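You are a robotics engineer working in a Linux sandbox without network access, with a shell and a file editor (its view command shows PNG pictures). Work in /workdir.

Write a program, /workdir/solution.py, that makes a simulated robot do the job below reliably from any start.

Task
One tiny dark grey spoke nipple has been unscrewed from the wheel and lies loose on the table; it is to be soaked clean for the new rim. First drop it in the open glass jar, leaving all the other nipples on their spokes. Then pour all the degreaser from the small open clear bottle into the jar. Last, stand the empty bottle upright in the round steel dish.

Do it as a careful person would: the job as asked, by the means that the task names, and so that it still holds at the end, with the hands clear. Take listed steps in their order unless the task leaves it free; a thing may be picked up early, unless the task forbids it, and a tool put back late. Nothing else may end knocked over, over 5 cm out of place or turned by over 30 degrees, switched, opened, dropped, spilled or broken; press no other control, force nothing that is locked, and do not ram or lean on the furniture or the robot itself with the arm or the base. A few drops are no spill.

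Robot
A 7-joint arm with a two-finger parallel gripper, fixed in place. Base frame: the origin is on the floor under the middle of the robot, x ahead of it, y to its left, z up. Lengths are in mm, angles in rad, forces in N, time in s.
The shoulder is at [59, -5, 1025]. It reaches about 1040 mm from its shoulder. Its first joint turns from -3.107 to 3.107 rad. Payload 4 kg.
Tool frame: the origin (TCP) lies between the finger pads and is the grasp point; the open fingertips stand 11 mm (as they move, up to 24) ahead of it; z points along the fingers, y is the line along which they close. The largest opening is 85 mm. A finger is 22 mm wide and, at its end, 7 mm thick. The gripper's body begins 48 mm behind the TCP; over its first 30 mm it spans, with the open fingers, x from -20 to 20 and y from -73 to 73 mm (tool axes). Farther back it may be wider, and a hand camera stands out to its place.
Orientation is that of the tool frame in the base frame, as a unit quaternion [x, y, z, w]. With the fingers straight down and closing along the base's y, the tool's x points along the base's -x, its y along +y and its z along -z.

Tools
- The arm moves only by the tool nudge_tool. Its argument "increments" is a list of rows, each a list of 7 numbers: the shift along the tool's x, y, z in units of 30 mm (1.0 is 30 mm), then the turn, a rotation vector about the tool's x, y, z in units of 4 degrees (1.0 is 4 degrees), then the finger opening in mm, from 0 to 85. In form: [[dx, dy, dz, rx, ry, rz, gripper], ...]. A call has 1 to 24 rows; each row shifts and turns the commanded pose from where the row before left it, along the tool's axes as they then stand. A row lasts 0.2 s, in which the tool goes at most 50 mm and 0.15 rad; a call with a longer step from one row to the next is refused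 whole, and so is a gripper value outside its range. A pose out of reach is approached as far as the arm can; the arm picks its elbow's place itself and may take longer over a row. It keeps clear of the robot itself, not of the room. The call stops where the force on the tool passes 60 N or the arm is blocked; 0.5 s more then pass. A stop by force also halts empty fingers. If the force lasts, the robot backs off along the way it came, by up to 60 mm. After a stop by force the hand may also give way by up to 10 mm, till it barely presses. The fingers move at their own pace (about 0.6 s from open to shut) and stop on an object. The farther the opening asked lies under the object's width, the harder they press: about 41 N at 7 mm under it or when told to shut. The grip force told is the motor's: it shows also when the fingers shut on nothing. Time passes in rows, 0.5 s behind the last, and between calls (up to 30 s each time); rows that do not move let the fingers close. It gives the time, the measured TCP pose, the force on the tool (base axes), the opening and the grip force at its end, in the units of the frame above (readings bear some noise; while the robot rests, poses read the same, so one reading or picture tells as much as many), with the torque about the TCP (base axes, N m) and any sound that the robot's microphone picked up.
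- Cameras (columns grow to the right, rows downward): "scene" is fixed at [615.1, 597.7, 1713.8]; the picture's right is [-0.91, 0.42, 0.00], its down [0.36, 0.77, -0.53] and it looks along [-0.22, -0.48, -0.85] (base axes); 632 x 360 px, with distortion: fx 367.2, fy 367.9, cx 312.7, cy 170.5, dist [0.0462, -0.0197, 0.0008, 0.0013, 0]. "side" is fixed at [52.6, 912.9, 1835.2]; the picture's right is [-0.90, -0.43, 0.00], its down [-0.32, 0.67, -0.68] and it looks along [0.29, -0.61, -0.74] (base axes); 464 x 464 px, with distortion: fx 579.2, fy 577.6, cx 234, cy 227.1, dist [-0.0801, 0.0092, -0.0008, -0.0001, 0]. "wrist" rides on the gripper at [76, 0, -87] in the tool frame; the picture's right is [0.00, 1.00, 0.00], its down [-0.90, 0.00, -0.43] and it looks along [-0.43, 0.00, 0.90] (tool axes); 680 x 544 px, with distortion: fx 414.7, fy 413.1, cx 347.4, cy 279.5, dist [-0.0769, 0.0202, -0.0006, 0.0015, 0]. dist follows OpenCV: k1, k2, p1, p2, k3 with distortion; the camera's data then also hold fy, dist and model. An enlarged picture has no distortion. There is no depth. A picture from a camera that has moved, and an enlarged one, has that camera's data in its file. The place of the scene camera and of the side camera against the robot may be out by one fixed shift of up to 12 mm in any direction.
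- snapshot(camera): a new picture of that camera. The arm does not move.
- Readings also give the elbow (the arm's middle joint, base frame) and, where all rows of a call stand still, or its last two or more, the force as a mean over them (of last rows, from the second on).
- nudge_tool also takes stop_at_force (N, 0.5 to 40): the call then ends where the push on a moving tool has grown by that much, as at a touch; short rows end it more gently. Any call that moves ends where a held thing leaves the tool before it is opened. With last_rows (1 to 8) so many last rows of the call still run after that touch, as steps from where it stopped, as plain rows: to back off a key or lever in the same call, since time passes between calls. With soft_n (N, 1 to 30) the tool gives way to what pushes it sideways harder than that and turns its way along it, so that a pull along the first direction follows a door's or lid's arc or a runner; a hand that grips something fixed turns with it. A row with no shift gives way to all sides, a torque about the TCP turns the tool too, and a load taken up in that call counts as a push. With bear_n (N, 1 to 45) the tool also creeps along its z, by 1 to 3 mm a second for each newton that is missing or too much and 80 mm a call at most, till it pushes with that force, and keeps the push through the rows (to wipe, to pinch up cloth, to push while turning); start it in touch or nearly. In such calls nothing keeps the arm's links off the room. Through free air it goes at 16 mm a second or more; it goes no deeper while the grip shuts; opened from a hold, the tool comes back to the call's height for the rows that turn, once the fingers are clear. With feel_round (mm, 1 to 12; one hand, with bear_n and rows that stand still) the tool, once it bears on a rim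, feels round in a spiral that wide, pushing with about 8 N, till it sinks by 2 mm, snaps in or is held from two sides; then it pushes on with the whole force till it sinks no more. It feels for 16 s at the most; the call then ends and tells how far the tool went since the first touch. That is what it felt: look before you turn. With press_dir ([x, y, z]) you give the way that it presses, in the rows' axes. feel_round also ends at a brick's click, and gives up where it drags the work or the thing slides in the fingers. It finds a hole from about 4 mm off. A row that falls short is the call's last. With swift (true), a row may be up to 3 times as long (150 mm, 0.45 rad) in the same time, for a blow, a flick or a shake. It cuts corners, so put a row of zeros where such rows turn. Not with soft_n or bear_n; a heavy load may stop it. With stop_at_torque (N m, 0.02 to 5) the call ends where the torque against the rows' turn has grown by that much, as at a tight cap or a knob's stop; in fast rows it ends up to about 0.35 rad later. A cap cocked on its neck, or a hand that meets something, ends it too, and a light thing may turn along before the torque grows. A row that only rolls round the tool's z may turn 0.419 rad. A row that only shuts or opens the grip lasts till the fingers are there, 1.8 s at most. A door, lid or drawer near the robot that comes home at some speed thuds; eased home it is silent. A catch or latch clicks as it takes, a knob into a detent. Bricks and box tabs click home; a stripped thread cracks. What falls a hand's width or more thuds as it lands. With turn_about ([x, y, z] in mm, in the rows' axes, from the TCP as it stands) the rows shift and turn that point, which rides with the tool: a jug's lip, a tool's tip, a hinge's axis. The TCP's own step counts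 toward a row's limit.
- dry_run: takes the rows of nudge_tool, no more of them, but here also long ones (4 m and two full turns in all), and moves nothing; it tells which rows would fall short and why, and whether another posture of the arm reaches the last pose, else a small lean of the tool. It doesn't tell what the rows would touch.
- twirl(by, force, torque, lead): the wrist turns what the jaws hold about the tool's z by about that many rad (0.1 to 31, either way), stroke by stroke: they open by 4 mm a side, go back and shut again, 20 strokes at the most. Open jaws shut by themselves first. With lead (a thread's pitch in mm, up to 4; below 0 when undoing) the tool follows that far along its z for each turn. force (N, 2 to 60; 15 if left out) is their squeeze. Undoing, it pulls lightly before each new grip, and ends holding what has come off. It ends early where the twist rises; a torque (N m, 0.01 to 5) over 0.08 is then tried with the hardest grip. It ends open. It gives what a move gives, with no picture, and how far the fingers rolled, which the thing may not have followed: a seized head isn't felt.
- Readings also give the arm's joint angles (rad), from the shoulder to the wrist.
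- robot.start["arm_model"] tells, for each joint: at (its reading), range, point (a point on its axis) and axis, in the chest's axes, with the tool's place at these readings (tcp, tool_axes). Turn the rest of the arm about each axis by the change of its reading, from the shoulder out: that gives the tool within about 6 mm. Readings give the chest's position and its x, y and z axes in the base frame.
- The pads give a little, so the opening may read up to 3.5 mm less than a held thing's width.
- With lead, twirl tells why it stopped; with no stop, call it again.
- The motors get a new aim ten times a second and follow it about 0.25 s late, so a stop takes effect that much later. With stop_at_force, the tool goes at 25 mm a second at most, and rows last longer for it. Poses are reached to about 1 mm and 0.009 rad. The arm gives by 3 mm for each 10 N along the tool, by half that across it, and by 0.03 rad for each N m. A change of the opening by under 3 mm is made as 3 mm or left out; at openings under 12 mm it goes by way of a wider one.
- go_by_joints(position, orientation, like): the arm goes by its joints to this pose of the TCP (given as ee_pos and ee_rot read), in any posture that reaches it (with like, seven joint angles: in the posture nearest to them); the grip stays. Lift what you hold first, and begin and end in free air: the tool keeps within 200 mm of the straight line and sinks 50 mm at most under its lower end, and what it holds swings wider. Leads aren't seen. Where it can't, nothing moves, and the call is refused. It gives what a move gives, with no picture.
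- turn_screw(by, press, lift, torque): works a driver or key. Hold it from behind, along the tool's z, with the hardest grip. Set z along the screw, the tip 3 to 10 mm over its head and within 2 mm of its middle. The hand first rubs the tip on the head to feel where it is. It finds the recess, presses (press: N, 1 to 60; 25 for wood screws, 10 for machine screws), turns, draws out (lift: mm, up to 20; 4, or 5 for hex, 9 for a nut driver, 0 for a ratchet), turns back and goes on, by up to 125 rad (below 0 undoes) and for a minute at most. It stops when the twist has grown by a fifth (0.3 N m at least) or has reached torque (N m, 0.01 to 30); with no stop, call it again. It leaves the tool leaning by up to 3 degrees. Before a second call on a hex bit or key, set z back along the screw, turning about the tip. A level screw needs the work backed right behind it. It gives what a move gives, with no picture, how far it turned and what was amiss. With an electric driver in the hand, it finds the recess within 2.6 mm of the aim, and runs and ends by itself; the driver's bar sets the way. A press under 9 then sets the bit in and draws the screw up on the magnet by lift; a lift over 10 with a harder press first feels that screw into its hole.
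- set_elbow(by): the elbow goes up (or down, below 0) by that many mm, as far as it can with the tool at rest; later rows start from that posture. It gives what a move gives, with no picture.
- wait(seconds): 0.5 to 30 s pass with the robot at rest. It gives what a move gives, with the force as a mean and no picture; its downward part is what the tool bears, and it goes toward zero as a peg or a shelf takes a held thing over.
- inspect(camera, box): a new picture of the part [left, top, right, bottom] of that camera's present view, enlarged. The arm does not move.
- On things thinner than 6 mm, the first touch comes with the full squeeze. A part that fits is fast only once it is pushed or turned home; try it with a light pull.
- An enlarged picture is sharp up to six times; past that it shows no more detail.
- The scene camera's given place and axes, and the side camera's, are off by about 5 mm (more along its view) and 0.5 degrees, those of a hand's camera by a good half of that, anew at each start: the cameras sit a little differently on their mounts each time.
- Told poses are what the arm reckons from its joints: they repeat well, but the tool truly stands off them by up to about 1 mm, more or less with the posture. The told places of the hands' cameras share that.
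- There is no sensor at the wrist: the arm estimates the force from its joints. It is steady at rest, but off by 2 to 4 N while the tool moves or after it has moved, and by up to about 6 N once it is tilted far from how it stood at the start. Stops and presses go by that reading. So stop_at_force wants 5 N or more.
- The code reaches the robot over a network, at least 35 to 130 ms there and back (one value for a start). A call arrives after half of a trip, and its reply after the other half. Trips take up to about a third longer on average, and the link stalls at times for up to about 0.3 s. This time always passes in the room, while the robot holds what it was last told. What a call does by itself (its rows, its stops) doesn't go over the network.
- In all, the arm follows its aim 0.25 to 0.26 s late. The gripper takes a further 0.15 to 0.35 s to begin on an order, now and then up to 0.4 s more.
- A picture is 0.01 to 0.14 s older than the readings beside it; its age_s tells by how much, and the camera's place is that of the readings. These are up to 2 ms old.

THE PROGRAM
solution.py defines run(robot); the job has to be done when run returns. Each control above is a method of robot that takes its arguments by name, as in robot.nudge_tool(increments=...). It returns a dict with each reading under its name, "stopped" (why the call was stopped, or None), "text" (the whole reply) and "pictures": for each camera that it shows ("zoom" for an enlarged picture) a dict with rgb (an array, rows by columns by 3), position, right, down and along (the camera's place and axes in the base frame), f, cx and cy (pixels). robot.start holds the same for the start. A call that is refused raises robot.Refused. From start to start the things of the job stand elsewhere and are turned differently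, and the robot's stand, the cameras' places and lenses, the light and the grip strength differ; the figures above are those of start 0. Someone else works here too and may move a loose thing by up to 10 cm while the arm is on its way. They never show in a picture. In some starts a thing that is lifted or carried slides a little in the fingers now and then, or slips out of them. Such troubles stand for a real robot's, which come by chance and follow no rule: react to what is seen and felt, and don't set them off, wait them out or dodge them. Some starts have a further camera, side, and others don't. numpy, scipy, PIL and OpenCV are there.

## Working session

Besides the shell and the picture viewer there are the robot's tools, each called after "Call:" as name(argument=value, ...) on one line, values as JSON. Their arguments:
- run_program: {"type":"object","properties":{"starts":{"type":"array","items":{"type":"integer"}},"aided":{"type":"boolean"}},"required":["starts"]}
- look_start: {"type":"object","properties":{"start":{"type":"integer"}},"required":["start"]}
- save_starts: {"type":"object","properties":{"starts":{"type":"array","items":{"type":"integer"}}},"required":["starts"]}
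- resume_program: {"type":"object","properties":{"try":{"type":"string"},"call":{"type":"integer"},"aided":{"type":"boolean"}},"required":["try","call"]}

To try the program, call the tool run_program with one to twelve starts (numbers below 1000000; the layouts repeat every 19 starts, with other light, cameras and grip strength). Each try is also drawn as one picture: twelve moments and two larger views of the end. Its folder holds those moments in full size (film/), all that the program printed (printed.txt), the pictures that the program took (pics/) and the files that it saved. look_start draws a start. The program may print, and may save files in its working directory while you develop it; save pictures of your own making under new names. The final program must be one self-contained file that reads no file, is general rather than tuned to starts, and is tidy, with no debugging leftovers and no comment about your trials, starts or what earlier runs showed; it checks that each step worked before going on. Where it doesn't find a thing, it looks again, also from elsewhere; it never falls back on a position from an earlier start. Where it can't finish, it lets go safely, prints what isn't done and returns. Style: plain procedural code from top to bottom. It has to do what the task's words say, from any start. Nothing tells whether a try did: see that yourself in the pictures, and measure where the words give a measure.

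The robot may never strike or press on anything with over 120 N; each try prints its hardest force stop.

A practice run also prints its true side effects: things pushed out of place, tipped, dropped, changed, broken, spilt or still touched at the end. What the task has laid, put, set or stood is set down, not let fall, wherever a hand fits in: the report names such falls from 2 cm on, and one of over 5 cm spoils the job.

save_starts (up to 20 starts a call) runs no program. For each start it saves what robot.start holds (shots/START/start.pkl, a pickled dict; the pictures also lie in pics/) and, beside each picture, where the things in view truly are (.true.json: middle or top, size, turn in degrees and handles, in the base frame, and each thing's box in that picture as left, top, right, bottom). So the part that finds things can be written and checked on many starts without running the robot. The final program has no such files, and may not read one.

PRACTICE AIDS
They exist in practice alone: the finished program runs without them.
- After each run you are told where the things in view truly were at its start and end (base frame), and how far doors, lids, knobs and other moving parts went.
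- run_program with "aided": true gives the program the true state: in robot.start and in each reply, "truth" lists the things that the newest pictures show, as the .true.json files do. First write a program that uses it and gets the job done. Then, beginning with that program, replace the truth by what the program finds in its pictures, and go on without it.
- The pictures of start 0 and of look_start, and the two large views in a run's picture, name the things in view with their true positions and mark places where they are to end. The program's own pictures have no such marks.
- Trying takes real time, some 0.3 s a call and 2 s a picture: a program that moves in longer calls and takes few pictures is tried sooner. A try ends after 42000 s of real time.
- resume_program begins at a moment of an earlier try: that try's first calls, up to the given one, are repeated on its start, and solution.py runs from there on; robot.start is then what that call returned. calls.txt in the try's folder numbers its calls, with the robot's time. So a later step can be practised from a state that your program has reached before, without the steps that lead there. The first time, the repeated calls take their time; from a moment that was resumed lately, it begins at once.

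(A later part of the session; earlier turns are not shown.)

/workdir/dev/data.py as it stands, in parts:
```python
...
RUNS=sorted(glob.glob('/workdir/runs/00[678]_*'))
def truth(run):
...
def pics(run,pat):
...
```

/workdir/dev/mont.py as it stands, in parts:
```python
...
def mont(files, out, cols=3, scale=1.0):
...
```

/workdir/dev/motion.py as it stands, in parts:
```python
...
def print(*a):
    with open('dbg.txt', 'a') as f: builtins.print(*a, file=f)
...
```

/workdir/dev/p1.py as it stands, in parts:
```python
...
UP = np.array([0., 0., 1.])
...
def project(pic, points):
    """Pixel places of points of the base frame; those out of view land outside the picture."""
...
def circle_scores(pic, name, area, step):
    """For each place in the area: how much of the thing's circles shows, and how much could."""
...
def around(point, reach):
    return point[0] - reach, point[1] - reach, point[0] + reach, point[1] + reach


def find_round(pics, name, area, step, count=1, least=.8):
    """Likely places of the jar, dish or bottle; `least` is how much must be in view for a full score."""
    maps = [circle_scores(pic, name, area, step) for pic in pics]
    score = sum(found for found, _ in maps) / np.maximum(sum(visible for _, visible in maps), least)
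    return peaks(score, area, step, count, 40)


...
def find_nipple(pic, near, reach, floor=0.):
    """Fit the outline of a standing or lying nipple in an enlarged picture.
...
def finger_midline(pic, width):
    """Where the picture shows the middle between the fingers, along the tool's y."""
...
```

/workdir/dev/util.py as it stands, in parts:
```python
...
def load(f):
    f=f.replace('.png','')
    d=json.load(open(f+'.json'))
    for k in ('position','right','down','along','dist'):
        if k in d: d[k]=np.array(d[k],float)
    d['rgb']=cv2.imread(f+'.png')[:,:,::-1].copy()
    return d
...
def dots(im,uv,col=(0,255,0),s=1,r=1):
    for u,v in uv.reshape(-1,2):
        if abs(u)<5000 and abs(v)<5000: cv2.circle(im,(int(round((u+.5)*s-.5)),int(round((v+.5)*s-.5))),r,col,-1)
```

```bash
cd /workdir && cat dev/motion.py && cat dev/aided.py
```

```text
import numpy as np, cv2, pickle
from scipy.spatial.transform import Rotation as Rot
import builtins
def print(*a):
    with open('dbg.txt', 'a') as f: builtins.print(*a, file=f)
TABLE = 750.
UP = np.array([0., 0., 1.])
CAM_AT = np.array([76., 0., -86.])
CAM_LEAN = 25.5
SHOULDER = np.array([60., 0., 1025.])

def ahead(heading):
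    return np.array([np.cos(np.radians(heading)), np.sin(np.radians(heading)), 0.])
def axes(heading, pitch):
    c, s = np.cos(np.radians(pitch)), np.sin(np.radians(pitch))
    x, z = ahead(heading)*s + UP*c, ahead(heading)*c - UP*s
    return np.column_stack([x, np.cross(z, x), z])
def bearing(p):
    return np.degrees(np.arctan2(p[1]-SHOULDER[1], p[0]-SHOULDER[0]))
def tool(S):
    return np.array(S['now']['ee_pos'], float), Rot.from_quat(S['now']['ee_rot']).as_matrix()
def here(S):
    p, R = tool(S)
    h = np.degrees(np.arctan2(R[0, 1], -R[1, 1]))
    h += 360*round((S['heading']-h)/360)
    return np.array([*p, h, np.degrees(np.arctan2(-R[2, 2], R[:, 2]@ahead(h)))])
def rows_through(S, poses, grip):
    p, R = tool(S); rows = []
    for q in poses:
        R1 = axes(q[3], q[4])
        rows.append([*(R.T@(q[:3]-p)/30), *(np.degrees(Rot.from_matrix(R.T@R1).as_rotvec())/4), grip])
        p, R = q[:3], R1
    return [[float(v) for v in r] for r in rows]
def follow(S, poses, **kw):
    for i in range(0, len(poses), 24):
        part = poses[i:i+24]
        S['now'] = S['robot'].nudge_tool(increments=rows_through(S, part, S['grip']), **kw)
        S['heading'] = part[-1][3]
        r = S['now']
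        print('  mv', np.round(part[-1], 1).tolist(), 'err', (here(S)-part[-1]).round(1).tolist(), r['stopped'], r['time_s'], 'q', np.round(r['joint angles'], 2).tolist(), 'w', r['width'], 'F', r['ft_force'], [l for l in r['text'].split('\n') if l.split(':')[0] not in ('time_s','ee_pos','ee_rot','ft_force','moment','width','gripper_force','joint angles','elbow','chest position','chest axes') and not l.startswith('joints allow')])
        if r['stopped'] or 'out of reach' in r['text']: return False
    return True
def move(S, *stops, speed=200., **kw):
    way = np.array([here(S), *stops], float)
    d = np.diff(way, axis=0)
    cost = np.maximum(np.linalg.norm(d[:, :3], axis=1)/(speed*.2), np.linalg.norm(d[:, 3:], axis=1)/(speed*.03))+1e-6
    at = np.r_[0, np.cumsum(cost)]
    n = int(np.ceil(at[-1]))+2
    v = np.minimum(1, np.minimum(np.arange(1, n+1), np.arange(n, 0, -1))/3)
    s = np.cumsum(v)/v.sum()*at[-1]
    return follow(S, np.column_stack([np.interp(s, at, way[:, k]) for k in range(5)]), **kw)
def grip(S, w):
    S['grip'] = w
    S['now'] = r = S['robot'].nudge_tool(increments=[[0, 0, 0, 0, 0, 0, w]])
    print('  grip', w, r['width'], r['gripper_force'], r['stopped'], r['time_s'])
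def eye_pose(eye, heading, down=90.):
    pitch = down-CAM_LEAN
    return np.array([*(np.array(eye, float)-axes(heading, pitch)@CAM_AT), heading, pitch])
def hand_points(w):
    pts = []
    for z, xr, yr in ((22, 11, w/2+9), (0, 11, w/2+12), (-20, 18, w/2+28), (-35, 20, 66), (-48, 20, 73), (-62, 20, 73), (-78, 20, 73)):
        pts += [(x, y, z) for x in (-xr, xr) for y in np.linspace(-yr, yr, 9) if z < -30 or abs(y) >= w/2]
    a = np.arange(12)*np.pi/6
    for z in range(-80, -360, -20):
        r = 40 if z > -140 else 50
        pts += [(r*np.cos(t), r*np.sin(t), z) for t in a]
    pts += [(x, y, z) for x in (55, 75, 97) for y in (-20, 0, 20) for z in (-74, -95, -120)]
    pts += [(78, y, z) for y in (-48, -24, 0, 24, 48) for z in (-135, -175)]
    return np.array(pts, float)
SHAPES = {'jar': [(50, 103)], 'bottle': [(29, 125), (16, 158)], 'dish': [(76, 42)]}
def gap(points, places):
    best = 1e3
    for name, c in places.items():
        for r, h in SHAPES.get(name, []):
            side, over = np.hypot(*(points[:, :2]-c[:2]).T)-r, points[:, 2]-TABLE-h
            best = min(best, np.min(np.where((side > 0) & (over > 0), np.hypot(side, over), np.maximum(side, over))))
    return best
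def hand_gap(q, w, places):
    return gap(q[:3]+hand_points(w)@axes(q[3], q[4]).T, places)
def strain(q):
    z = axes(q[3], q[4])[:, 2]
    w = q[:3]-309*z-SHOULDER; d = np.linalg.norm(w); u = w/d
    v = UP-u*u[2]; v /= np.linalg.norm(v)
    a = np.clip((d*d+421**2-314**2)/(2*d), -421, 421)
    fore = w-u*a-v*np.sqrt(421**2-a*a)
    bend = np.degrees(np.arccos(np.clip(fore@z/np.linalg.norm(fore), -1, 1)))
    lean = np.degrees(np.arcsin((w-fore)[:2]@u[:2]/np.linalg.norm(u[:2])/421))
    return max((d-620)/105, (400-d)/120, (bend-90)/24, (35-bend)/30, (25-lean)/25, 0)
def look_pose(p, dist):
    h = bearing(p)
    def pose(pitch):
        return eye_pose(p-axes(h, pitch+CAM_LEAN-8)[:, 2]*dist, h, pitch+CAM_LEAN)
    return pose(min(range(50, 100, 4), key=lambda a: strain(pose(a))+abs(a-72)/60))
NAMES = {'glass jar': 'jar', 'bottle of degreaser': 'bottle', 'nipple dish': 'dish', 'spoke nipple': 'nipple'}
def note(S, r, tag):
    tr = {}
    for t in r.get('truth', []):
        c = np.array(t.get('centre', t.get('top')))
        if t['name'] in NAMES and not (t['name'] == 'spoke nipple' and c[0] > 720 and c[2] > 790):
            tr[NAMES[t['name']]] = t
            n = NAMES[t['name']]
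            if n in S['at'] and np.linalg.norm(S['at'][n][:2]-c[:2]) > 3 and c[2] < 835 and n != S.get('held'): print('MOVED', n, S['at'][n], c, tag)
            S['at'][n] = np.array([c[0], c[1], TABLE])
    S['log'].append((tag, {k: S['now'][k] for k in ('ee_pos', 'ee_rot', 'width', 'time_s')}, tr))
    pickle.dump(S['log'], open('log.pkl', 'wb'))
    return tr
def show(tr, n):
    t = tr.get(n, {}); print('   TRUE', n, {k: v for k, v in t.items() if k not in ('name', 'size', 'box')})
def elbow(S):
    e = S['now']['elbow']; S['now'] = r = S['robot'].set_elbow(by=300); print('  elbow', e, r['elbow'], np.round(r['joint angles'], 2).tolist(), r['time_s'])
def snap(S, tag):
    r = S['robot'].snapshot(camera='wrist'); S['pic'] = r['pictures']['wrist']
    return note(S, r, tag)
def zoom(S, P, size, tag):
    pic = S['pic']; d = np.array(P)-pic['position']; z = d@pic['along']
    c = np.array([pic['cx']+pic['f']*(d@pic['right'])/z, pic['cy']+pic['f']*(d@pic['down'])/z]); h = max(46, size/2*pic['f']/z)
    r = S['robot'].inspect(camera='wrist', box=[int(max(0, c[0]-h*1.25)), int(max(0, c[1]-h)), int(min(680, c[0]+h*1.25)), int(min(544, c[1]+h))])
    return note(S, r, tag)
GRIP_PITCH, GRIP_HEIGHT = 22., 80.
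def pour_pose(jar, heading, tilt, foot, axis):
    R = axes(heading, GRIP_PITCH+tilt); f = ahead(heading)
    a = R@axis; under = np.cross(R[:, 1], a); under *= np.sign(under@(f-UP))
    lip = R@foot+a*158+under*12
    out = np.array([a*(h-158)+under*(r-12) for h, r in zip(np.arange(0, 159, 2.), np.interp(np.arange(0, 159, 2.), [0, 108, 137, 138, 143, 144, 158], [29, 29, 13, 15, 15, 12, 12]))])
    back = np.interp(tilt, [90, 130], [12, 4])
    s = out@f-back
    near = (s < -28) & (s > -64)
    rise = max(8, 12-out[near, 2].min()) if near.any() else 8
    if tilt < 45: rise = max(rise, 12-out[:, 2].min())
    return np.array([*(jar+UP*(103+rise)-f*back-lip), heading, GRIP_PITCH+tilt])
def run(robot):
    try: job(robot)
    except robot.Refused as e: print('REFUSED', e)
def job(robot):
    S = dict(robot=robot, now=robot.start, heading=0, grip=85, at={}, log=[])
    note(S, robot.start, 'start'); at = S['at']
    views = [np.array([*(SHOULDER[:2]+ahead(h)[:2]*r), 1085, h, 76]) for h, r in ((-32, 560), (-10, 530), (12, 530), (34, 560), (52, 600))]
    if S['now']['ee_pos'][1] > 125: views = views[::-1]
    q = views[0]
    S['now'] = r = robot.go_by_joints(position=q[:3].tolist(), orientation=Rot.from_matrix(axes(q[3], q[4])).as_quat().tolist(), like=[np.radians(bearing(q)), 0.2, 0, 1.7, 0, 0.9, np.radians(q[3]-bearing(q))])
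    print(r['joint angles']); S['heading'] = q[3]; elbow(S)
    for q in views:
        move(S, q); snap(S, 'survey')
    if 'nipple' not in at:
        for y in (300, 150, 20):
            for x in (480, 600):
                if 'nipple' not in at: move(S, look_pose(np.array([x, y, 750]), 330)); snap(S, 'search')
    for n, h in (('bottle', 140), ('jar', 102)):
        move(S, look_pose(at[n]+UP*h, 230)); snap(S, 'over_'+n)
    # nipple
    for _ in range(3):
        nip = at['nipple'].copy(); az = bearing(nip)
        hs = az+np.arange(-140, 141, 10.)
        def merit(h):
            q = np.array([*nip[:2], TABLE+28, h, 90])
            return min(hand_gap(q, 24, at), 45)-abs(h-az)*.1
        h = max(hs, key=merit); print('nipple heading', h-az, merit(h))
        S['grip'] = 24
        move(S, [*nip[:2], TABLE+215, h, 90]); elbow(S); snap(S, 'nip_high'); zoom(S, nip+UP*8, 40, 'nip_high_z')
        if np.linalg.norm(at['nipple']-nip) > 3: continue
        move(S, [*nip[:2], TABLE+60, h, 90]); snap(S, 'nip_low'); zoom(S, nip+UP*8, 40, 'nip_low_z')
        if np.linalg.norm(at['nipple']-nip) > 3: move(S, [*nip[:2], TABLE+215, h, 90]); continue
        break
    move(S, [*nip[:2], TABLE+28, h, 90], speed=60, stop_at_force=8); move(S, [*nip[:2], TABLE+28, h, 90]); snap(S, 'nip_at'); zoom(S, nip+UP*8, 40, 'nip_at_z')
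    grip(S, 0); S['held'] = 'nipple'
    move(S, [*nip[:2], TABLE+50, h, 90], speed=60); show(snap(S, 'nip_held'), 'nipple'); zoom(S, nip+UP*30, 30, 'nip_held_z')
    move(S, [*nip[:2], TABLE+215, h, 90])
    jar = at['jar'].copy()
    move(S, [*jar[:2], TABLE+215, bearing(jar), 90]); snap(S, 'jar_high'); jar = at['jar'].copy()
    move(S, [*jar[:2], TABLE+145, bearing(jar), 90]); snap(S, 'jar_low'); jar = at['jar'].copy()
    move(S, [*jar[:2], TABLE+103, bearing(jar), 90], speed=100)
    grip(S, 20)
    move(S, [*jar[:2], TABLE+215, bearing(jar), 90], speed=100); S['grip'] = 85
    move(S, look_pose(jar+UP*102, 230)); show(snap(S, 'jar_in'), 'nipple'); show(zoom(S, jar+UP*5, 110, 'jar_in_z'), 'nipple')
    # bottle
    for _ in range(3):
        bot = at['bottle'].copy(); az = bearing(bot)
        move(S, look_pose(bot+UP*140, 230)); snap(S, 'over_bottle'); bot = at['bottle'].copy()
        others = {k: v for k, v in at.items() if k != 'bottle'}
        def gp(h, back=0, up=0): return np.array([*(bot-ahead(h)*(5+back)+UP*(GRIP_HEIGHT+up)), h, GRIP_PITCH])
        def merit(h):
            way = [gp(h), gp(h, 35, 14), gp(h, 70, 28), gp(h, 70, 150)]
            return min(min(hand_gap(q, 85, others) for q in way), 40)-40*max(strain(q) for q in way)-abs(h-60)*.05
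        h = max(np.arange(az+20, 101, 5.), key=merit); print('bottle heading', h, merit(h))
        elbow(S); move(S, gp(h, 70, 150)); elbow(S); move(S, gp(h, 70, 28)); snap(S, 'bot_pre')
        if np.linalg.norm(at['bottle']-bot) > 3: move(S, gp(h, 70, 150)); continue
        break
    move(S, gp(h), speed=80); snap(S, 'bot_at')
    grip(S, 45); S['held'] = 'bottle'; show(snap(S, 'bot_grip'), 'bottle')
    move(S, gp(h, 0, 12), speed=40); show(snap(S, 'bot_lift'), 'bottle')
    R = axes(h, GRIP_PITCH); foot = R.T@(bot-gp(h)[:3]); axis = R.T@UP
    move(S, gp(h, 0, 120), speed=100); show(snap(S, 'bot_up'), 'bottle')
    jar = at['jar'].copy(); az = bearing(jar)
    def pp(t, k): return pour_pose(jar, az+90+k*(t-75), t, foot, axis)
    k = min((0, .2, .4, .6), key=lambda k: max(strain(pp(t, k)) for t in (0, 45, 70, 90, 110, 135))+k*.3); print('k', k, [round(strain(pp(t, k)), 2) for t in (0, 45, 70, 90, 110, 135)])
    move(S, pp(0, k), speed=100); elbow(S); snap(S, 'pour_0')
    move(S, *[pp(t, k) for t in range(5, 46, 5)], speed=100); show(snap(S, 'pour_45'), 'bottle'); jar = at['jar'].copy()
    for t0 in range(45, 135, 15):
        follow(S, [pp(t, k) for t in np.linspace(t0, t0+15, 21)[1:]]); tr = snap(S, 'pour_%d' % (t0+15))
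    show(tr, 'bottle')
    S['now'] = robot.wait(seconds=3); snap(S, 'pour_end')
    move(S, *[pp(t, k) for t in range(130, 44, -5)], speed=150); snap(S, 'pour_back')
    move(S, *[pp(t, k) for t in range(40, -1, -5)], speed=150); show(snap(S, 'pour_done'), 'bottle')
    dish = at['dish'].copy(); others = {'jar': at['jar']}
    def sp(h, up=0, back=0): return np.array([*(dish+UP*(14+up)-ahead(h)*back-axes(h, GRIP_PITCH)@foot), h, GRIP_PITCH])
    def merit(h):
        way = [sp(h), sp(h, 28, 70), sp(h, 130), sp(h, 150, 70)]
        return min(min(hand_gap(q, 85, others) for q in way), 40)-40*max(strain(q) for q in way)-abs(h-85)*.05
    h = max(np.arange(bearing(dish)+20, 141, 5.), key=merit); print('dish heading', h, merit(h))
    def dl(h):
        R = axes(h, 50+CAM_LEAN); d = R@np.array([.1, .48, 1])
        return eye_pose(dish+UP*40-d*300/-d[2], h, 50+CAM_LEAN)
    move(S, dl(h), speed=150); elbow(S); snap(S, 'dish_high'); dish = at['dish'].copy()
    move(S, sp(h, 115), speed=150); move(S, sp(h, 45), speed=150); snap(S, 'dish_low'); dish = at['dish'].copy()
    move(S, sp(h, 12), speed=100)
    move(S, sp(h, -6), speed=12, stop_at_force=6); show(snap(S, 'dish_set'), 'bottle')
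    grip(S, 85)
    move(S, sp(h, 30, 75), speed=80); show(snap(S, 'dish_after'), 'bottle')
    move(S, sp(h, 150, 100)); move(S, look_pose(dish+UP*154, 230)); snap(S, 'end'); move(S, look_pose(jar+UP*102, 230)); snap(S, 'jar_end'); zoom(S, jar+UP*5, 110, 'jar_end_z')
```

```bash
cd /workdir && cat dev/data.py dev/t1.py dev/tags.py dev/util.py dev/kin.py dev/pr.sh; ls runs; nproc; free -g
```

```text
import sys,glob,time; sys.path.insert(0,'/workdir/dev')
from tags import tagged
from util import load,dots,mont
import p1
from p1 import *
np.set_printoptions(suppress=True,precision=2,linewidth=170)
RUNS=sorted(glob.glob('/workdir/runs/00[678]_*'))
def truth(run):
    import pickle
    T={}
    for t,st,tr in pickle.load(open(run+'/log.pkl','rb')):
        if t=='nip_held':break
        for n,v in tr.items():
            c=np.array(v.get('centre',v.get('top')))
            if n=='nipple' and c[2]!=757: continue
            T.setdefault(n,np.array([c[0],c[1],750.]))
    return T
HELD=(lean_axis(22)*-80+np.array([np.sin(np.radians(22)),0,np.cos(np.radians(22))])*5,lean_axis(22))
def pics(run,pat):
    import re
    out=[]
    for t,f,st,tr in tagged(run):
        if re.fullmatch(pat,t):
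            p=load(f); p['tool']=(np.array(st['ee_pos']),Rotation.from_quat(st['ee_rot']).as_matrix()); p['width']=st['width']; p['tag']=t; p['tr']=tr
            p['free']=unhidden(p,st['width'],HELD if 50<st['width']<60 else None); out.append(p)
    return out
from data import *
for run in RUNS:
    T=truth(run); P=pics(run,'survey'); t0=time.time(); s=run[-7:]; places={}
    for n in ('jar','bottle','dish'):
        r=find_round(P,n,WORK_AREA,1.25,2,1.5); places[n]=r[0][1]
        s+=' | %s %.2f/%.2f e%.0f'%(n,r[0][0],r[1][0],np.linalg.norm(r[0][1]-T[n]))
    r=find_specks(P,WORK_AREA,places,3)
    print(s,'|',[(round(a,3),round(np.linalg.norm(b-T['nipple']))) for a,b in r],'%.1fs'%(time.time()-t0))
import pickle,glob,sys,os
def tagged(run):
    log=pickle.load(open(run+'/log.pkl','rb'))
    fs=sorted(f for f in glob.glob(run+'/pics/*.png') if not os.path.basename(f).startswith('000'))
    return [(t,f,st,tr) for (t,st,tr),f in zip(log[1:],fs)]
if __name__=='__main__':
    from mont import mont
    import cv2,re,numpy as np
    ims=[]
    for run in sys.argv[4:]:
      for t,f,st,tr in tagged(run):
        if re.fullmatch(sys.argv[1],t):
            im=(255*(cv2.imread(f)/255.)**.8).astype(np.uint8); cv2.putText(im,run.split('_')[-1]+' '+t,(5,25),0,.9,(0,255,255),2); ims.append(im)
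    mont(ims,'/tmp/a.png',int(sys.argv[2]),float(sys.argv[3]))
import json, numpy as np, cv2, sys
sys.path.insert(0,'/workdir/dev')
from mont import mont
def load(f):
    f=f.replace('.png','')
    d=json.load(open(f+'.json'))
    for k in ('position','right','down','along','dist'):
        if k in d: d[k]=np.array(d[k],float)
    d['rgb']=cv2.imread(f+'.png')[:,:,::-1].copy()
    return d
def proj(pic,P):
    d=np.asarray(P,float)-pic['position']
    z=d@pic['along']; x=d@pic['right']/z; y=d@pic['down']/z
    if 'dist' in pic:
        k1,k2,p1,p2,k3=pic['dist']; r2=x*x+y*y; g=1+k1*r2+k2*r2*r2
        x,y=x*g+2*p1*x*y+p2*(r2+2*x*x), y*g+p1*(r2+2*y*y)+2*p2*x*y
    return np.stack([pic['cx']+pic['f']*x, pic['cy']+pic.get('fy',pic['f'])*y],-1)
def circ(c,r,z,n=72):
    a=np.linspace(0,2*np.pi,n,endpoint=False)
    return np.stack([c[0]+r*np.cos(a),c[1]+r*np.sin(a),z+0*a],-1)
def dots(im,uv,col=(0,255,0),s=1,r=1):
    for u,v in uv.reshape(-1,2):
        if abs(u)<5000 and abs(v)<5000: cv2.circle(im,(int(round((u+.5)*s-.5)),int(round((v+.5)*s-.5))),r,col,-1)
import pickle, numpy as np, re, sys
sys.path.insert(0,'/workdir/dev')
from motion import *
np.set_printoptions(suppress=True,precision=2,linewidth=170)
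st=pickle.load(open('/workdir/shots/1/start.pkl','rb')); M=st['arm_model']; CH=np.array(st['chest position'])
AT=np.array(M['at']);PT=np.array(M['point']);AX=np.array(M['axis']);AX/=np.linalg.norm(AX,axis=1)[:,None];RG=np.array(M['range'])
def rod(a,t):
    K=np.array([[0,-a[2],a[1]],[a[2],0,-a[0]],[-a[1],a[0],0]]); return np.eye(3)+np.sin(t)*K+(1-np.cos(t))*K@K
def fk(q):
    R=np.eye(3);t=np.zeros(3);P=[];A=[]
    for i in range(7):
        P.append(R@PT[i]+t);A.append(R@AX[i])
        r=rod(AX[i],q[i]-AT[i]); t=t+R@(PT[i]-r@PT[i]); R=R@r
    p=R@np.array(M['tcp'])+t; P=np.array(P);A=np.array(A)
    return p+CH,R@np.array(M['tool_axes']).T,np.vstack([np.cross(A,p-P).T/1000,A.T]),P+CH
def step(q,pose,W=np.ones(7),k=0,q0=None):
    R1=axes(pose[3],pose[4])
    for it in range(3):
        p,R,J,_=fk(q); E=R1@R.T; e=np.r_[(pose[:3]-p)/1000,np.array([E[2,1]-E[1,2],E[0,2]-E[2,0],E[1,0]-E[0,1]])/2]
        Jp=(J*W).T@np.linalg.inv((J*W)@J.T+1e-6*np.eye(6)); q=q+Jp@e
        if k and it==0: q=q+(np.eye(7)-Jp@J)@(k*(q0-q))
    return q
def track(q,a,b,n=20,**kw):
    for s in np.linspace(0,1,n+1)[1:]: q=step(q,a+(b-a)*s,**kw)
    return q
if __name__=='__main__':
    L=[];prev=None
    for l in open(sys.argv[1]+'/printed.txt'):
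        m=re.match(r'  mv (\[.*?\]) .* q (\[.*?\])',l)
        if m:
            cur=(np.array(eval(m[1])),np.array(eval(m[2])))
            if prev is not None and 'out of' not in l: L.append((prev,cur))
            prev=cur
        m=re.match(r'  elbow \[.*?\] \[.*?\] (\[.*?\])',l)
        if m and prev is not None: prev=(prev[0],np.array(eval(m[1])))
    for (a,qa),(b,qb) in L:
        q=track(qa,a,b)
        if abs(qb-qa).max()>.15: print(qb-qa,'  err',q-qb)
#!/bin/bash
f=$1/dbg.txt; [ -f $f ] || f=$1/printed.txt
sed 's/None //; s/, /,/g; s/\.0\b//g' $f | cut -c1-${2:-200}
002_start1
003_start1
004_start1
005_start1
006_start1
007_start0
007_start2
007_start3
007_start5
008_start11
008_start12
008_start13
008_start4
008_start6
008_start7
008_start8
008_start9
2
               total        used        free      shared  buff/cache   available
Mem:               3           0           3           0           0           3
Swap:              0           0           0
```

```bash
cd /workdir/dev && cat > t2.py <<'E'
from data import *
import collections
cases=[('over_jar','jar'),('over_bottle','bottle'),('jar_high','jar'),('jar_low','jar'),('jar_in','jar'),('bot_pre','bottle'),('pour_0','jar'),('pour_45','jar'),('pour_60','jar'),('pour_75','jar'),('pour_90','jar'),('pour_105','jar'),('pour_120','jar'),('pour_135','jar'),('dish_high','dish'),('dish_low','dish'),('jar_end','jar')]
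for tag,n in cases:
    out=[]
    t0=time.time()
    for run in RUNS:
        if run.endswith('start7'): continue
        T=truth(run); p=pics(run,tag)[-1]
        r=find_round([p],n,around(T[n],30),.5,2,.5)
        f,v=circle_scores(p,n,around(T[n],1),.5)
        w=find_round([p],n,around(T[n],130),1.,3,.5)
        false=max(s for s,q in w if np.linalg.norm(q-T[n])>15)
        out.append((r[0][0],false,np.linalg.norm(r[0][1]-T[n]),v.mean()))
    o=np.array(out); print(tag,'%.1fs'%((time.time()-t0)/12));
    for k,nm in enumerate(('score','false','err','vis')): print('   ',nm.ljust(5),o[:,k].round(2 if k!=2 else 1))
E
python3 t2.py
```

```text
over_jar 0.2s
    score [0.71 0.78 0.75 0.72 0.65 0.81 0.66 0.8  0.64 0.74 0.61 0.78]
    false [0.19 0.11 0.25 0.2  0.25 0.18 0.39 0.2  0.2  0.12 0.25 0.19]
    err   [1.  4.  2.1 6.7 3.2 3.  5.7 1.1 1.4 4.6 2.5 1.1]
    vis   [1. 1. 1. 1. 1. 1. 1. 1. 1. 1. 1. 1.]
over_bottle 0.1s
    score [0.83 0.79 0.86 0.72 0.91 0.84 0.82 0.81 0.87 0.85 0.83 0.87]
    false [0.33 0.26 0.26 0.34 0.27 0.3  0.33 0.29 0.27 0.28 0.27 0.3 ]
    err   [1.  2.2 2.7 5.7 3.5 3.  5.4 1.6 1.5 3.8 2.5 0.5]
    vis   [1. 1. 1. 1. 1. 1. 1. 1. 1. 1. 1. 1.]
jar_high 0.2s
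    score [0.7  0.72 0.73 0.59 0.65 0.75 0.68 0.72 0.66 0.65 0.63 0.67]
    false [0.19 0.11 0.12 0.12 0.11 0.21 0.4  0.1  0.11 0.09 0.13 0.2 ]
    err   [1.1 6.5 1.6 9.2 3.  3.  5.8 4.  1.8 8.  1.8 5.1]
    vis   [0.84 0.84 0.84 0.83 0.83 0.82 0.83 0.83 0.84 0.81 0.83 0.82]
jar_low 0.2s
    score [0.67 0.64 0.66 0.54 0.6  0.67 0.64 0.62 0.6  0.59 0.59 0.61]
    false [0.21 0.13 0.14 0.13 0.1  0.11 0.3  0.12 0.17 0.1  0.13 0.15]
    err   [0.5 2.1 1.6 8.7 3.  2.5 5.8 1.1 2.2 3.6 2.1 5.5]
    vis   [0.63 0.63 0.63 0.63 0.63 0.63 0.63 0.63 0.63 0.63 0.63 0.63]
jar_in 0.2s
    score [0.71 0.79 0.74 0.7  0.63 0.81 0.66 0.81 0.64 0.73 0.61 0.77]
    false [0.18 0.13 0.23 0.19 0.25 0.18 0.39 0.2  0.2  0.12 0.24 0.19]
    err   [1.1 3.4 2.1 7.5 3.5 3.2 5.8 1.1 1.8 4.6 2.5 2.1]
    vis   [1. 1. 1. 1. 1. 1. 1. 1. 1. 1. 1. 1.]
bot_pre 0.1s
    score [0.74 0.77 0.79 0.48 0.79 0.77 0.64 0.77 0.74 0.71 0.75 0.73]
    false [0.51 0.31 0.51 0.52 0.41 0.36 0.36 0.43 0.43 0.42 0.5  0.4 ]
    err   [1.8 2.5 1.1 8.7 3.8 3.  8.1 2.8 3.2 7.  2.5 0. ]
    vis   [1. 1. 1. 1. 1. 1. 1. 1. 1. 1. 1. 1.]
pour_0 0.2s
    score [0.01 0.01 0.02 0.   0.01 0.01 0.01 0.01 0.01 0.01 0.01 0.02]
    false [0.09 0.19 0.12 0.19 0.12 0.11 0.1  0.11 0.12 0.17 0.16 0.26]
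    err   [ 8.6  7.5 11.5 24.5 13.   8.2 11.7 10.1  9.   2.1 10.  11.7]
    vis   [0. 0. 0. 0. 0. 0. 0. 0. 0. 0. 0. 0.]
pour_45 0.2s
    score [0.84 0.82 0.84 0.62 0.76 0.87 0.81 0.79 0.81 0.79 0.78 0.83]
    false [0.19 0.13 0.2  0.18 0.18 0.17 0.19 0.1  0.22 0.11 0.17 0.11]
    err   [1.5 2.1 0.7 9.7 3.5 2.5 6.  0.7 2.1 4.5 1.8 1.1]
    vis   [0.57 0.58 0.58 0.58 0.58 0.58 0.59 0.59 0.56 0.6  0.58 0.56]
pour_60 0.2s
    score [0.64 0.55 0.66 0.52 0.59 0.64 0.58 0.52 0.59 0.54 0.6  0.59]
    false [0.21 0.12 0.2  0.19 0.14 0.22 0.2  0.14 0.21 0.12 0.22 0.1 ]
    err   [2.2 2.5 1.  4.6 3.5 1.6 5.4 3.  1.4 4.  1.4 1.6]
    vis   [0.41 0.42 0.42 0.42 0.42 0.42 0.42 0.43 0.41 0.43 0.42 0.42]
pour_75 0.2s
    score [0.45 0.41 0.45 0.33 0.41 0.43 0.45 0.37 0.41 0.38 0.44 0.43]
    false [0.13 0.1  0.15 0.21 0.1  0.27 0.13 0.2  0.11 0.11 0.12 0.19]
    err   [1.8 2.8 0.7 4.3 3.5 1.5 5.4 3.5 1.8 4.6 1.1 1.4]
    vis   [0.29 0.3  0.29 0.29 0.3  0.29 0.3  0.3  0.29 0.3  0.3  0.29]
pour_90 0.2s
    score [0.34 0.3  0.32 0.24 0.32 0.34 0.35 0.3  0.3  0.29 0.34 0.31]
    false [0.18 0.12 0.14 0.18 0.16 0.21 0.15 0.24 0.12 0.14 0.1  0.23]
    err   [2.2 2.1 0.7 5.4 3.5 1.6 6.3 2.7 2.2 4.5 2.2 1.4]
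    vis   [0.24 0.24 0.24 0.24 0.24 0.23 0.24 0.25 0.23 0.25 0.24 0.23]
pour_105 0.2s
    score [0.37 0.32 0.35 0.28 0.34 0.36 0.38 0.3  0.31 0.31 0.37 0.33]
    false [0.16 0.13 0.14 0.28 0.19 0.19 0.16 0.23 0.17 0.16 0.17 0.25]
    err   [2.2 2.8 0.7 5.7 4.1 1.1 6.8 3.2 3.4 5.5 2.5 2.2]
    vis   [0.24 0.25 0.24 0.25 0.25 0.24 0.24 0.24 0.24 0.25 0.25 0.24]
pour_120 0.2s
    score [0.43 0.35 0.4  0.31 0.36 0.4  0.38 0.35 0.3  0.34 0.37 0.31]
    false [0.12 0.14 0.17 0.27 0.24 0.22 0.23 0.26 0.19 0.2  0.19 0.25]
    err   [2.2 3.5 1.  6.8 4.  1.1 9.2 3.5 5.2 6.6 4.5 2.7]
    vis   [0.29 0.28 0.28 0.28 0.28 0.28 0.29 0.29 0.28 0.29 0.28 0.28]
pour_135 0.2s
    score [0.36 0.29 0.37 0.19 0.32 0.31 0.23 0.23 0.18 0.13 0.35 0.28]
    false [0.18 0.18 0.23 0.25 0.23 0.21 0.34 0.22 0.31 0.26 0.21 0.21]
    err   [ 4.6  3.4  3.8 11.7  8.2  6.3 15.3  1.8  5.7  7.6  8.5  4.5]
    vis   [0.33 0.32 0.32 0.33 0.33 0.33 0.3  0.33 0.32 0.31 0.3  0.32]
dish_high 0.3s
    score [0.   0.6  0.67 0.47 0.49 0.61 0.66 0.63 0.59 0.56 0.54 0.59]
    false [0.08 0.13 0.13 0.15 0.12 0.14 0.13 0.15 0.11 0.14 0.11 0.14]
    err   [37.8  5.7  1.1  4.   3.6  4.   4.9  4.6  3.2  5.3  2.7  1.1]
    vis   [-0.    0.79  0.85  0.82  0.82  0.88  0.87  0.84  0.83  0.85  0.85  0.83]
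dish_low 0.3s
    score [0. 0. 0. 0. 0. 0. 0. 0. 0. 0. 0. 0.]
    false [0.04 0.07 0.12 0.14 0.07 0.12 0.09 0.13 0.05 0.1  0.1  0.11]
    err   [23.5 33.1 26.2 15.1 22.7 22.5 30.9 23.8 32.6 32.4 24.5 28.1]
    vis   [-0. -0.  0.  0.  0.  0.  0. -0. -0.  0. -0.  0.]Traceback (most recent call last):
  File "/workdir/dev/t2.py", line 9, in <module>
    T=truth(run); p=pics(run,tag)[-1]
                    ~~~~~~~~~~~~~^^^^
IndexError: list index out of range
```

```bash
cd /workdir/dev && cat > t3.py <<'E'
from data import *
for run in RUNS:
    if run.endswith('start7'): continue
    T=truth(run); s=run[-7:]
    for tag in ('nip_high_z','nip_low_z','nip_at_z'):
        p=pics(run,tag)[-1]; t0=time.time()
        sc,pl,h=find_nipple(p,T['nipple'],14); R=p['tool'][1]
        e=R.T@(pl-T['nipple'])
        s+=' | %.2f %s e(%.1f,%.1f)'%(sc,h,e[0],e[1])
        if tag!='nip_high_z': s+=' mid %.1f'%finger_midline(p,p['width'])
    print(s,'%.1fs'%(time.time()-t0))
E
python3 t3.py; python3 tags.py 'nip_at_z' 4 .5 ../runs/00[678]_*
```

```text
_start1 | 0.61 None e(0.4,0.9) | 0.59 None e(-0.4,1.1) mid 0.5 | 0.40 None e(-1.0,1.4) mid 0.9 0.2s
_start0 | 0.53 None e(2.0,-3.0) | 0.50 None e(2.4,-1.8) mid -1.2 | 0.38 None e(3.3,-1.7) mid -1.2 0.2s
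_start2 | 0.50 None e(1.4,-1.2) | 0.51 None e(1.0,-1.0) mid -0.4 | 0.43 None e(1.0,-1.0) mid -0.9 0.2s
_start3 | 0.54 None e(2.6,-5.5) | 0.58 None e(-0.0,-4.4) mid -4.2 | 0.49 None e(-1.7,-4.4) mid -4.3 0.2s
_start5 | 0.40 None e(-0.8,3.9) | 0.43 None e(-0.6,4.0) mid 3.5 | 0.40 None e(-0.2,3.9) mid 3.7 0.2s
start11 | 0.61 None e(1.2,4.4) | 0.56 None e(0.9,2.3) mid -0.9 | 0.52 None e(1.0,2.1) mid 2.0 0.2s
start12 | 0.60 None e(-3.6,5.3) | 0.59 None e(-2.6,5.0) mid 3.8 | 0.46 None e(-1.8,4.9) mid 4.7 0.2s
start13 | 0.59 None e(2.1,0.7) | 0.52 None e(3.9,1.0) mid -1.4 | 0.47 None e(5.2,1.2) mid 1.1 0.2s
_start4 | 0.60 None e(1.0,-1.4) | 0.61 None e(2.2,-0.8) mid -0.4 | 0.54 None e(2.2,-0.8) mid -0.7 0.2s
_start6 | 0.54 None e(2.8,2.0) | 0.50 None e(3.2,2.1) mid 2.4 | 0.40 None e(3.5,2.1) mid 2.2 0.2s
_start8 | 0.55 None e(-1.5,-1.0) | 0.54 None e(-0.9,-0.9) mid -0.2 | 0.50 None e(-1.0,-1.2) mid -0.6 0.2s
_start9 | 0.59 None e(-0.5,-0.4) | 0.65 None e(-1.5,0.2) mid 0.4 | 0.56 None e(-2.0,0.2) mid 0.2 0.2s
```

View /tmp/a.png

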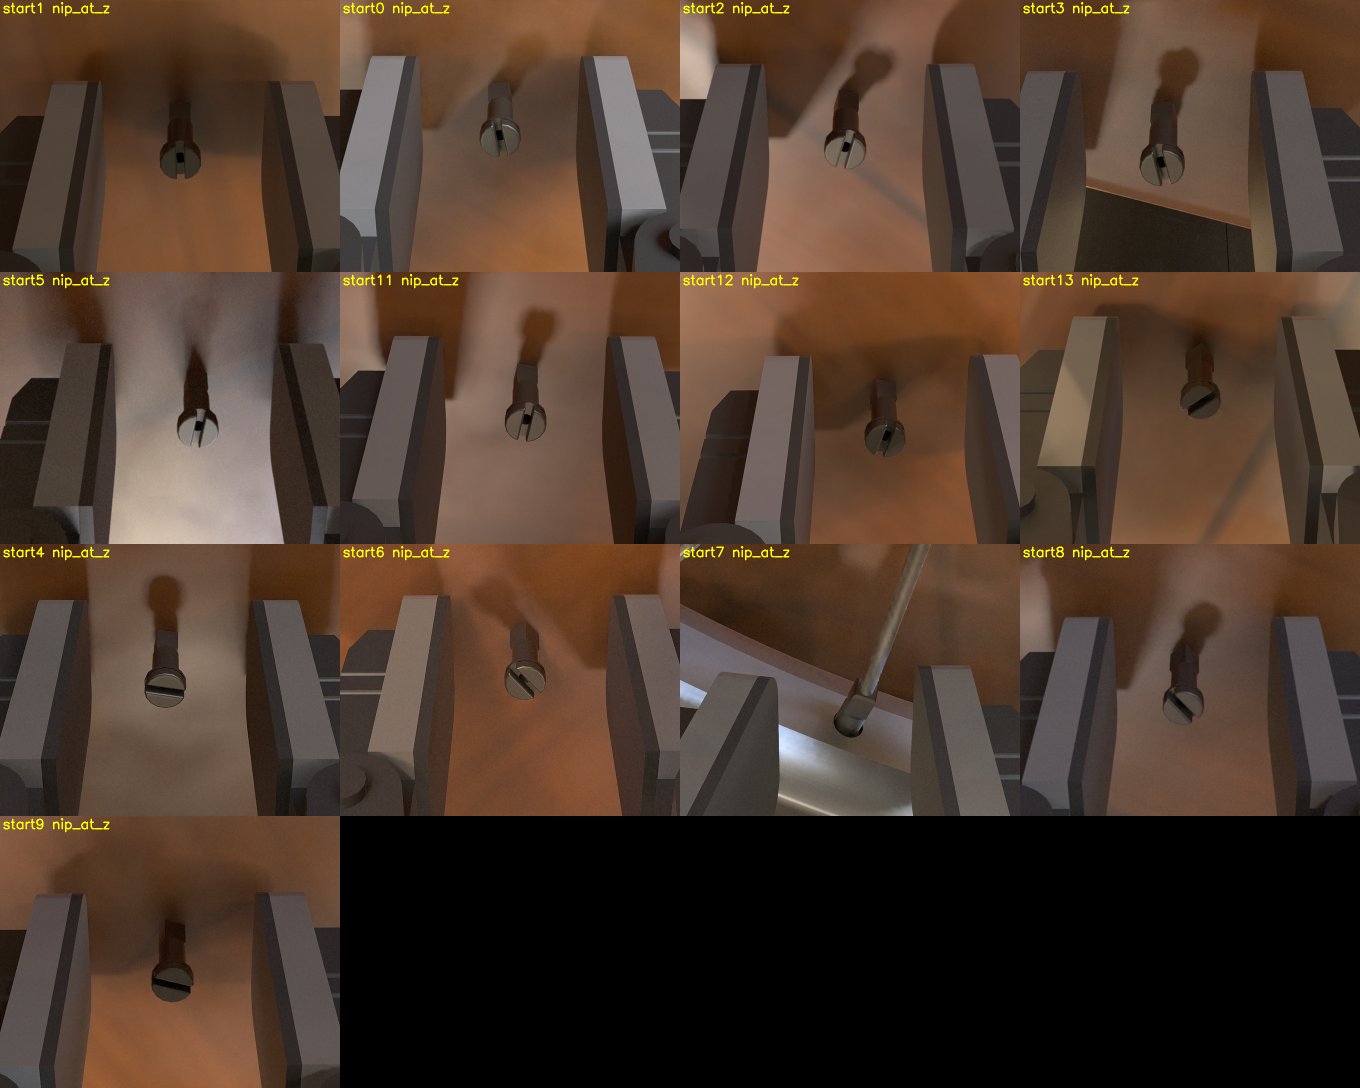

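```bash
cd /workdir/dev && cat > t4.py <<'E'
from data import *
ims=[]
for run in RUNS[:6]:
    P=pics(run,'survey')
    m=np.median([p['rgb'] for p in P],0)[290:544]
    ims.append((255*(m/255)**.6).astype(np.uint8)[:,:,::-1].copy())
mont(ims,'/tmp/a.png',2,1.1)
E
python3 t4.py
```

```text
(no output)
```

View /tmp/a.png

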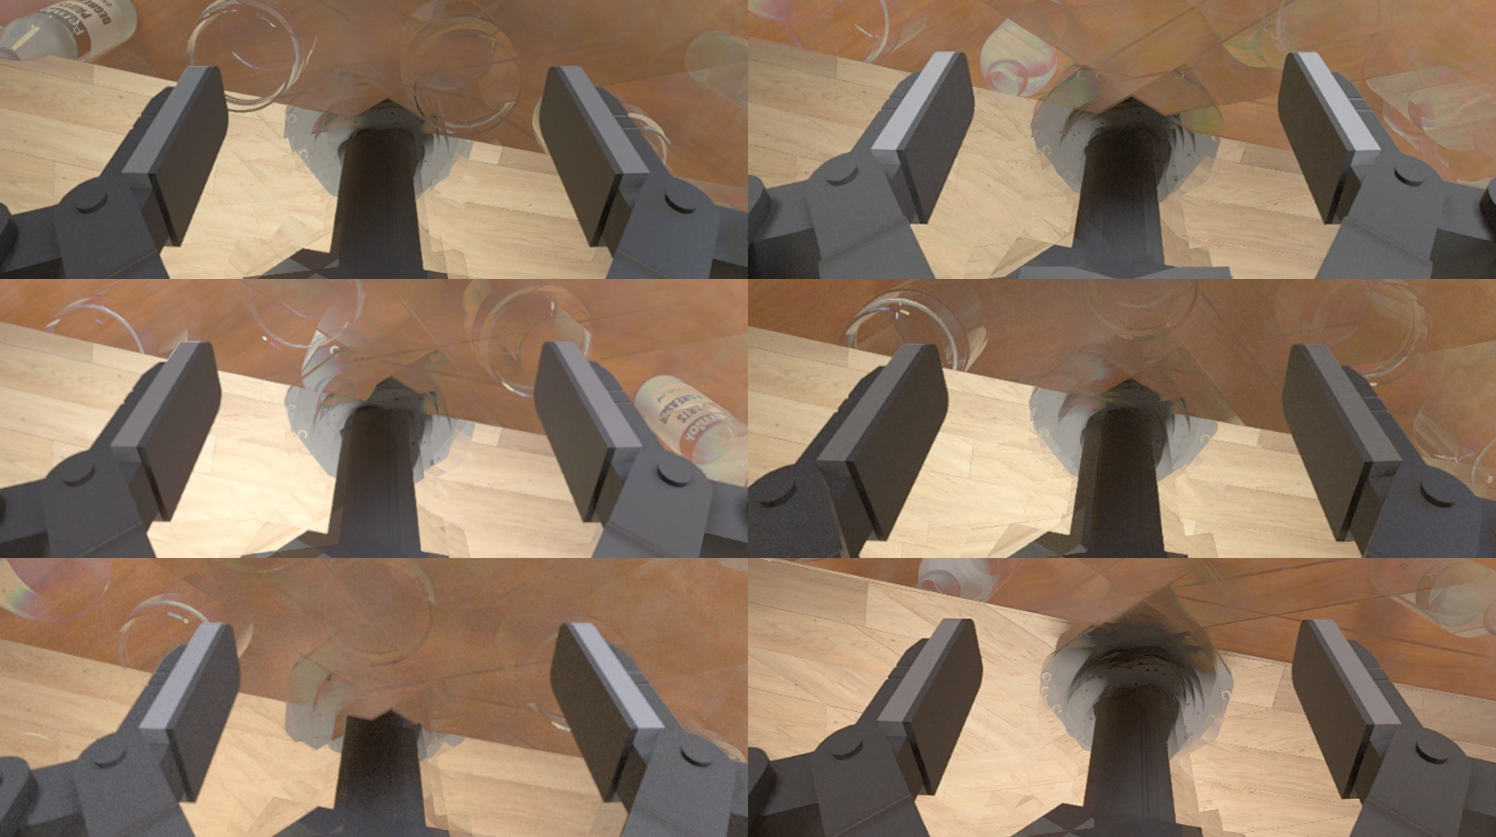

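```bash
cd /workdir/dev && cat > t5.py <<'E'
from data import *
import pickle
def remount(p,m):
    P,R=p['tool']; q=dict(p); r=Rotation.from_rotvec(R@np.radians(m[3:])).as_matrix()
    q['position']=p['position']+R@m[:3]
    for k in ('right','down','along'): q[k]=r@p[k]
    return q
if __name__=='__main__':
  M={}
  for run in RUNS:
    if run.endswith('start7'): continue
    T=truth(run); obs=[]
    P=pics(run,'survey|over_jar|over_bottle|jar_high|jar_low|bot_pre|pour_45|pour_60|dish_high|nip_high_z|nip_low_z|nip_at_z')
    m=np.zeros(6)
    for it in range(3):
      obs=[]
      for p in P:
        q=remount(p,m)
        if p['tag'].endswith('_z'):
            s,pl,h=find_nipple(q,T['nipple'],10); obs.append((p,T['nipple']+UP*9,project(q,pl+UP*9),2.)); continue
        for n,h in (('jar',102),('bottle',140.5),('dish',38)):
            if n=='bottle' and p['tag'][:4] in('pour','dish'): continue
            if circle_scores(q,n,around(T[n],1),1)[1].mean()<.55: continue
            s,pl=find_round([q],n,around(T[n],12),.4,1,.5)[0]
            if s>.4: obs.append((p,T[n]+UP*h,project(q,pl+UP*h),1.))
      def res(m): return np.r_[np.concatenate([(project(remount(p,m),X)-u)*w*np.linalg.norm(X-p['position'])/p['f'] for p,X,u,w in obs]),m[3:]*1.5,m[:3]*.1]
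      r=optimize.least_squares(res,m,loss='soft_l1'); m=r.x
    M[run]=m; print(run[-7:],m,len(obs),'rms %.2f'%np.sqrt(np.mean(r.fun**2)))
  pickle.dump(M,open('mounts.pkl','wb'))
E
python3 t5.py
```

```text
_start1 [ 1.21 -1.68  0.71 -0.11 -0.43 -0.3 ] 18 rms 0.59
_start0 [-0.27  0.71 -3.42 -0.34 -0.15 -0.22] 19 rms 0.50
_start2 [ 0.45  0.35 -0.81 -0.08 -0.3  -0.42] 16 rms 1.38
_start3 [-4.29  3.38  8.35 -0.36 -0.1  -0.07] 17 rms 1.04
_start5 [ 0.99 -3.64 -0.57  0.    0.06 -0.06] 16 rms 0.47
start11 [-0.57 -0.64  0.14  0.61 -0.09  0.14] 20 rms 0.79
start12 [ 2.19 -3.99 -1.52  0.06  0.38  0.4 ] 22 rms 0.48
start13 [-0.87 -1.19 -5.7  -0.22  0.08 -0.06] 19 rms 0.64
_start4 [-2.62 -0.13 -0.86 -0.28  0.4  -0.28] 19 rms 0.45
_start6 [-1.95 -1.86 -1.62  0.03 -0.13  0.17] 17 rms 1.42
_start8 [ 1.54  1.15 -1.27 -0.04  0.1   0.1 ] 16 rms 1.40
_start9 [-0.02  0.13  2.4  -0.1  -0.05  0.36] 23 rms 0.86
```

```bash
cd /workdir/dev && cat > t6.py <<'E'
from data import *
from t5 import remount
import pickle
M=pickle.load(open('mounts.pkl','rb'))
def lines(g):
    xt,xb,yi,yo,zt,zb=g
    L=[((xt,yo,zt-2),(xt,yo,zb+2)),((xt,yi,zt-2),(xt,yi,zb+2)),((xt,yi+1,zt),(xt,yo-1,zt)),((xt,yi+2,zb),(xt,yo-1,zb)),((xt-4,yi,zt),(xb+4,yi,zt)),((xb,yi,zt-4),(xb,yi,zb+3))]
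    return np.array([np.linspace(a,b,10)*[1,s,1] for a,b in L for s in (-1,1)])
ims=[]
for run in list(M)[:8]:
    P=pics(run,'survey'); p=remount(P[0],M[run]); print(p['width'],end=' ')
    m=np.median([q['rgb'] for q in P],0)
    im=(255*(m/255)**.6).astype(np.uint8)[:,:,::-1].copy()
    im=cv2.resize(im,None,fx=3,fy=3,interpolation=cv2.INTER_CUBIC)
    dots(im,project(p,p['tool'][0]+lines((11,-11,42.5,49.5,11,-26.5))@p['tool'][1].T),s=3,r=2)
    ims.append(np.hstack([im[320*3:530*3,60*3:240*3],im[320*3:530*3,450*3:630*3]]))
mont(ims[:4],'/tmp/a.png',2,.75)
E
python3 t6.py
```

```text
85.3 85.1 85.2 85.2 85.2 85.3 85.2 85.3 
```

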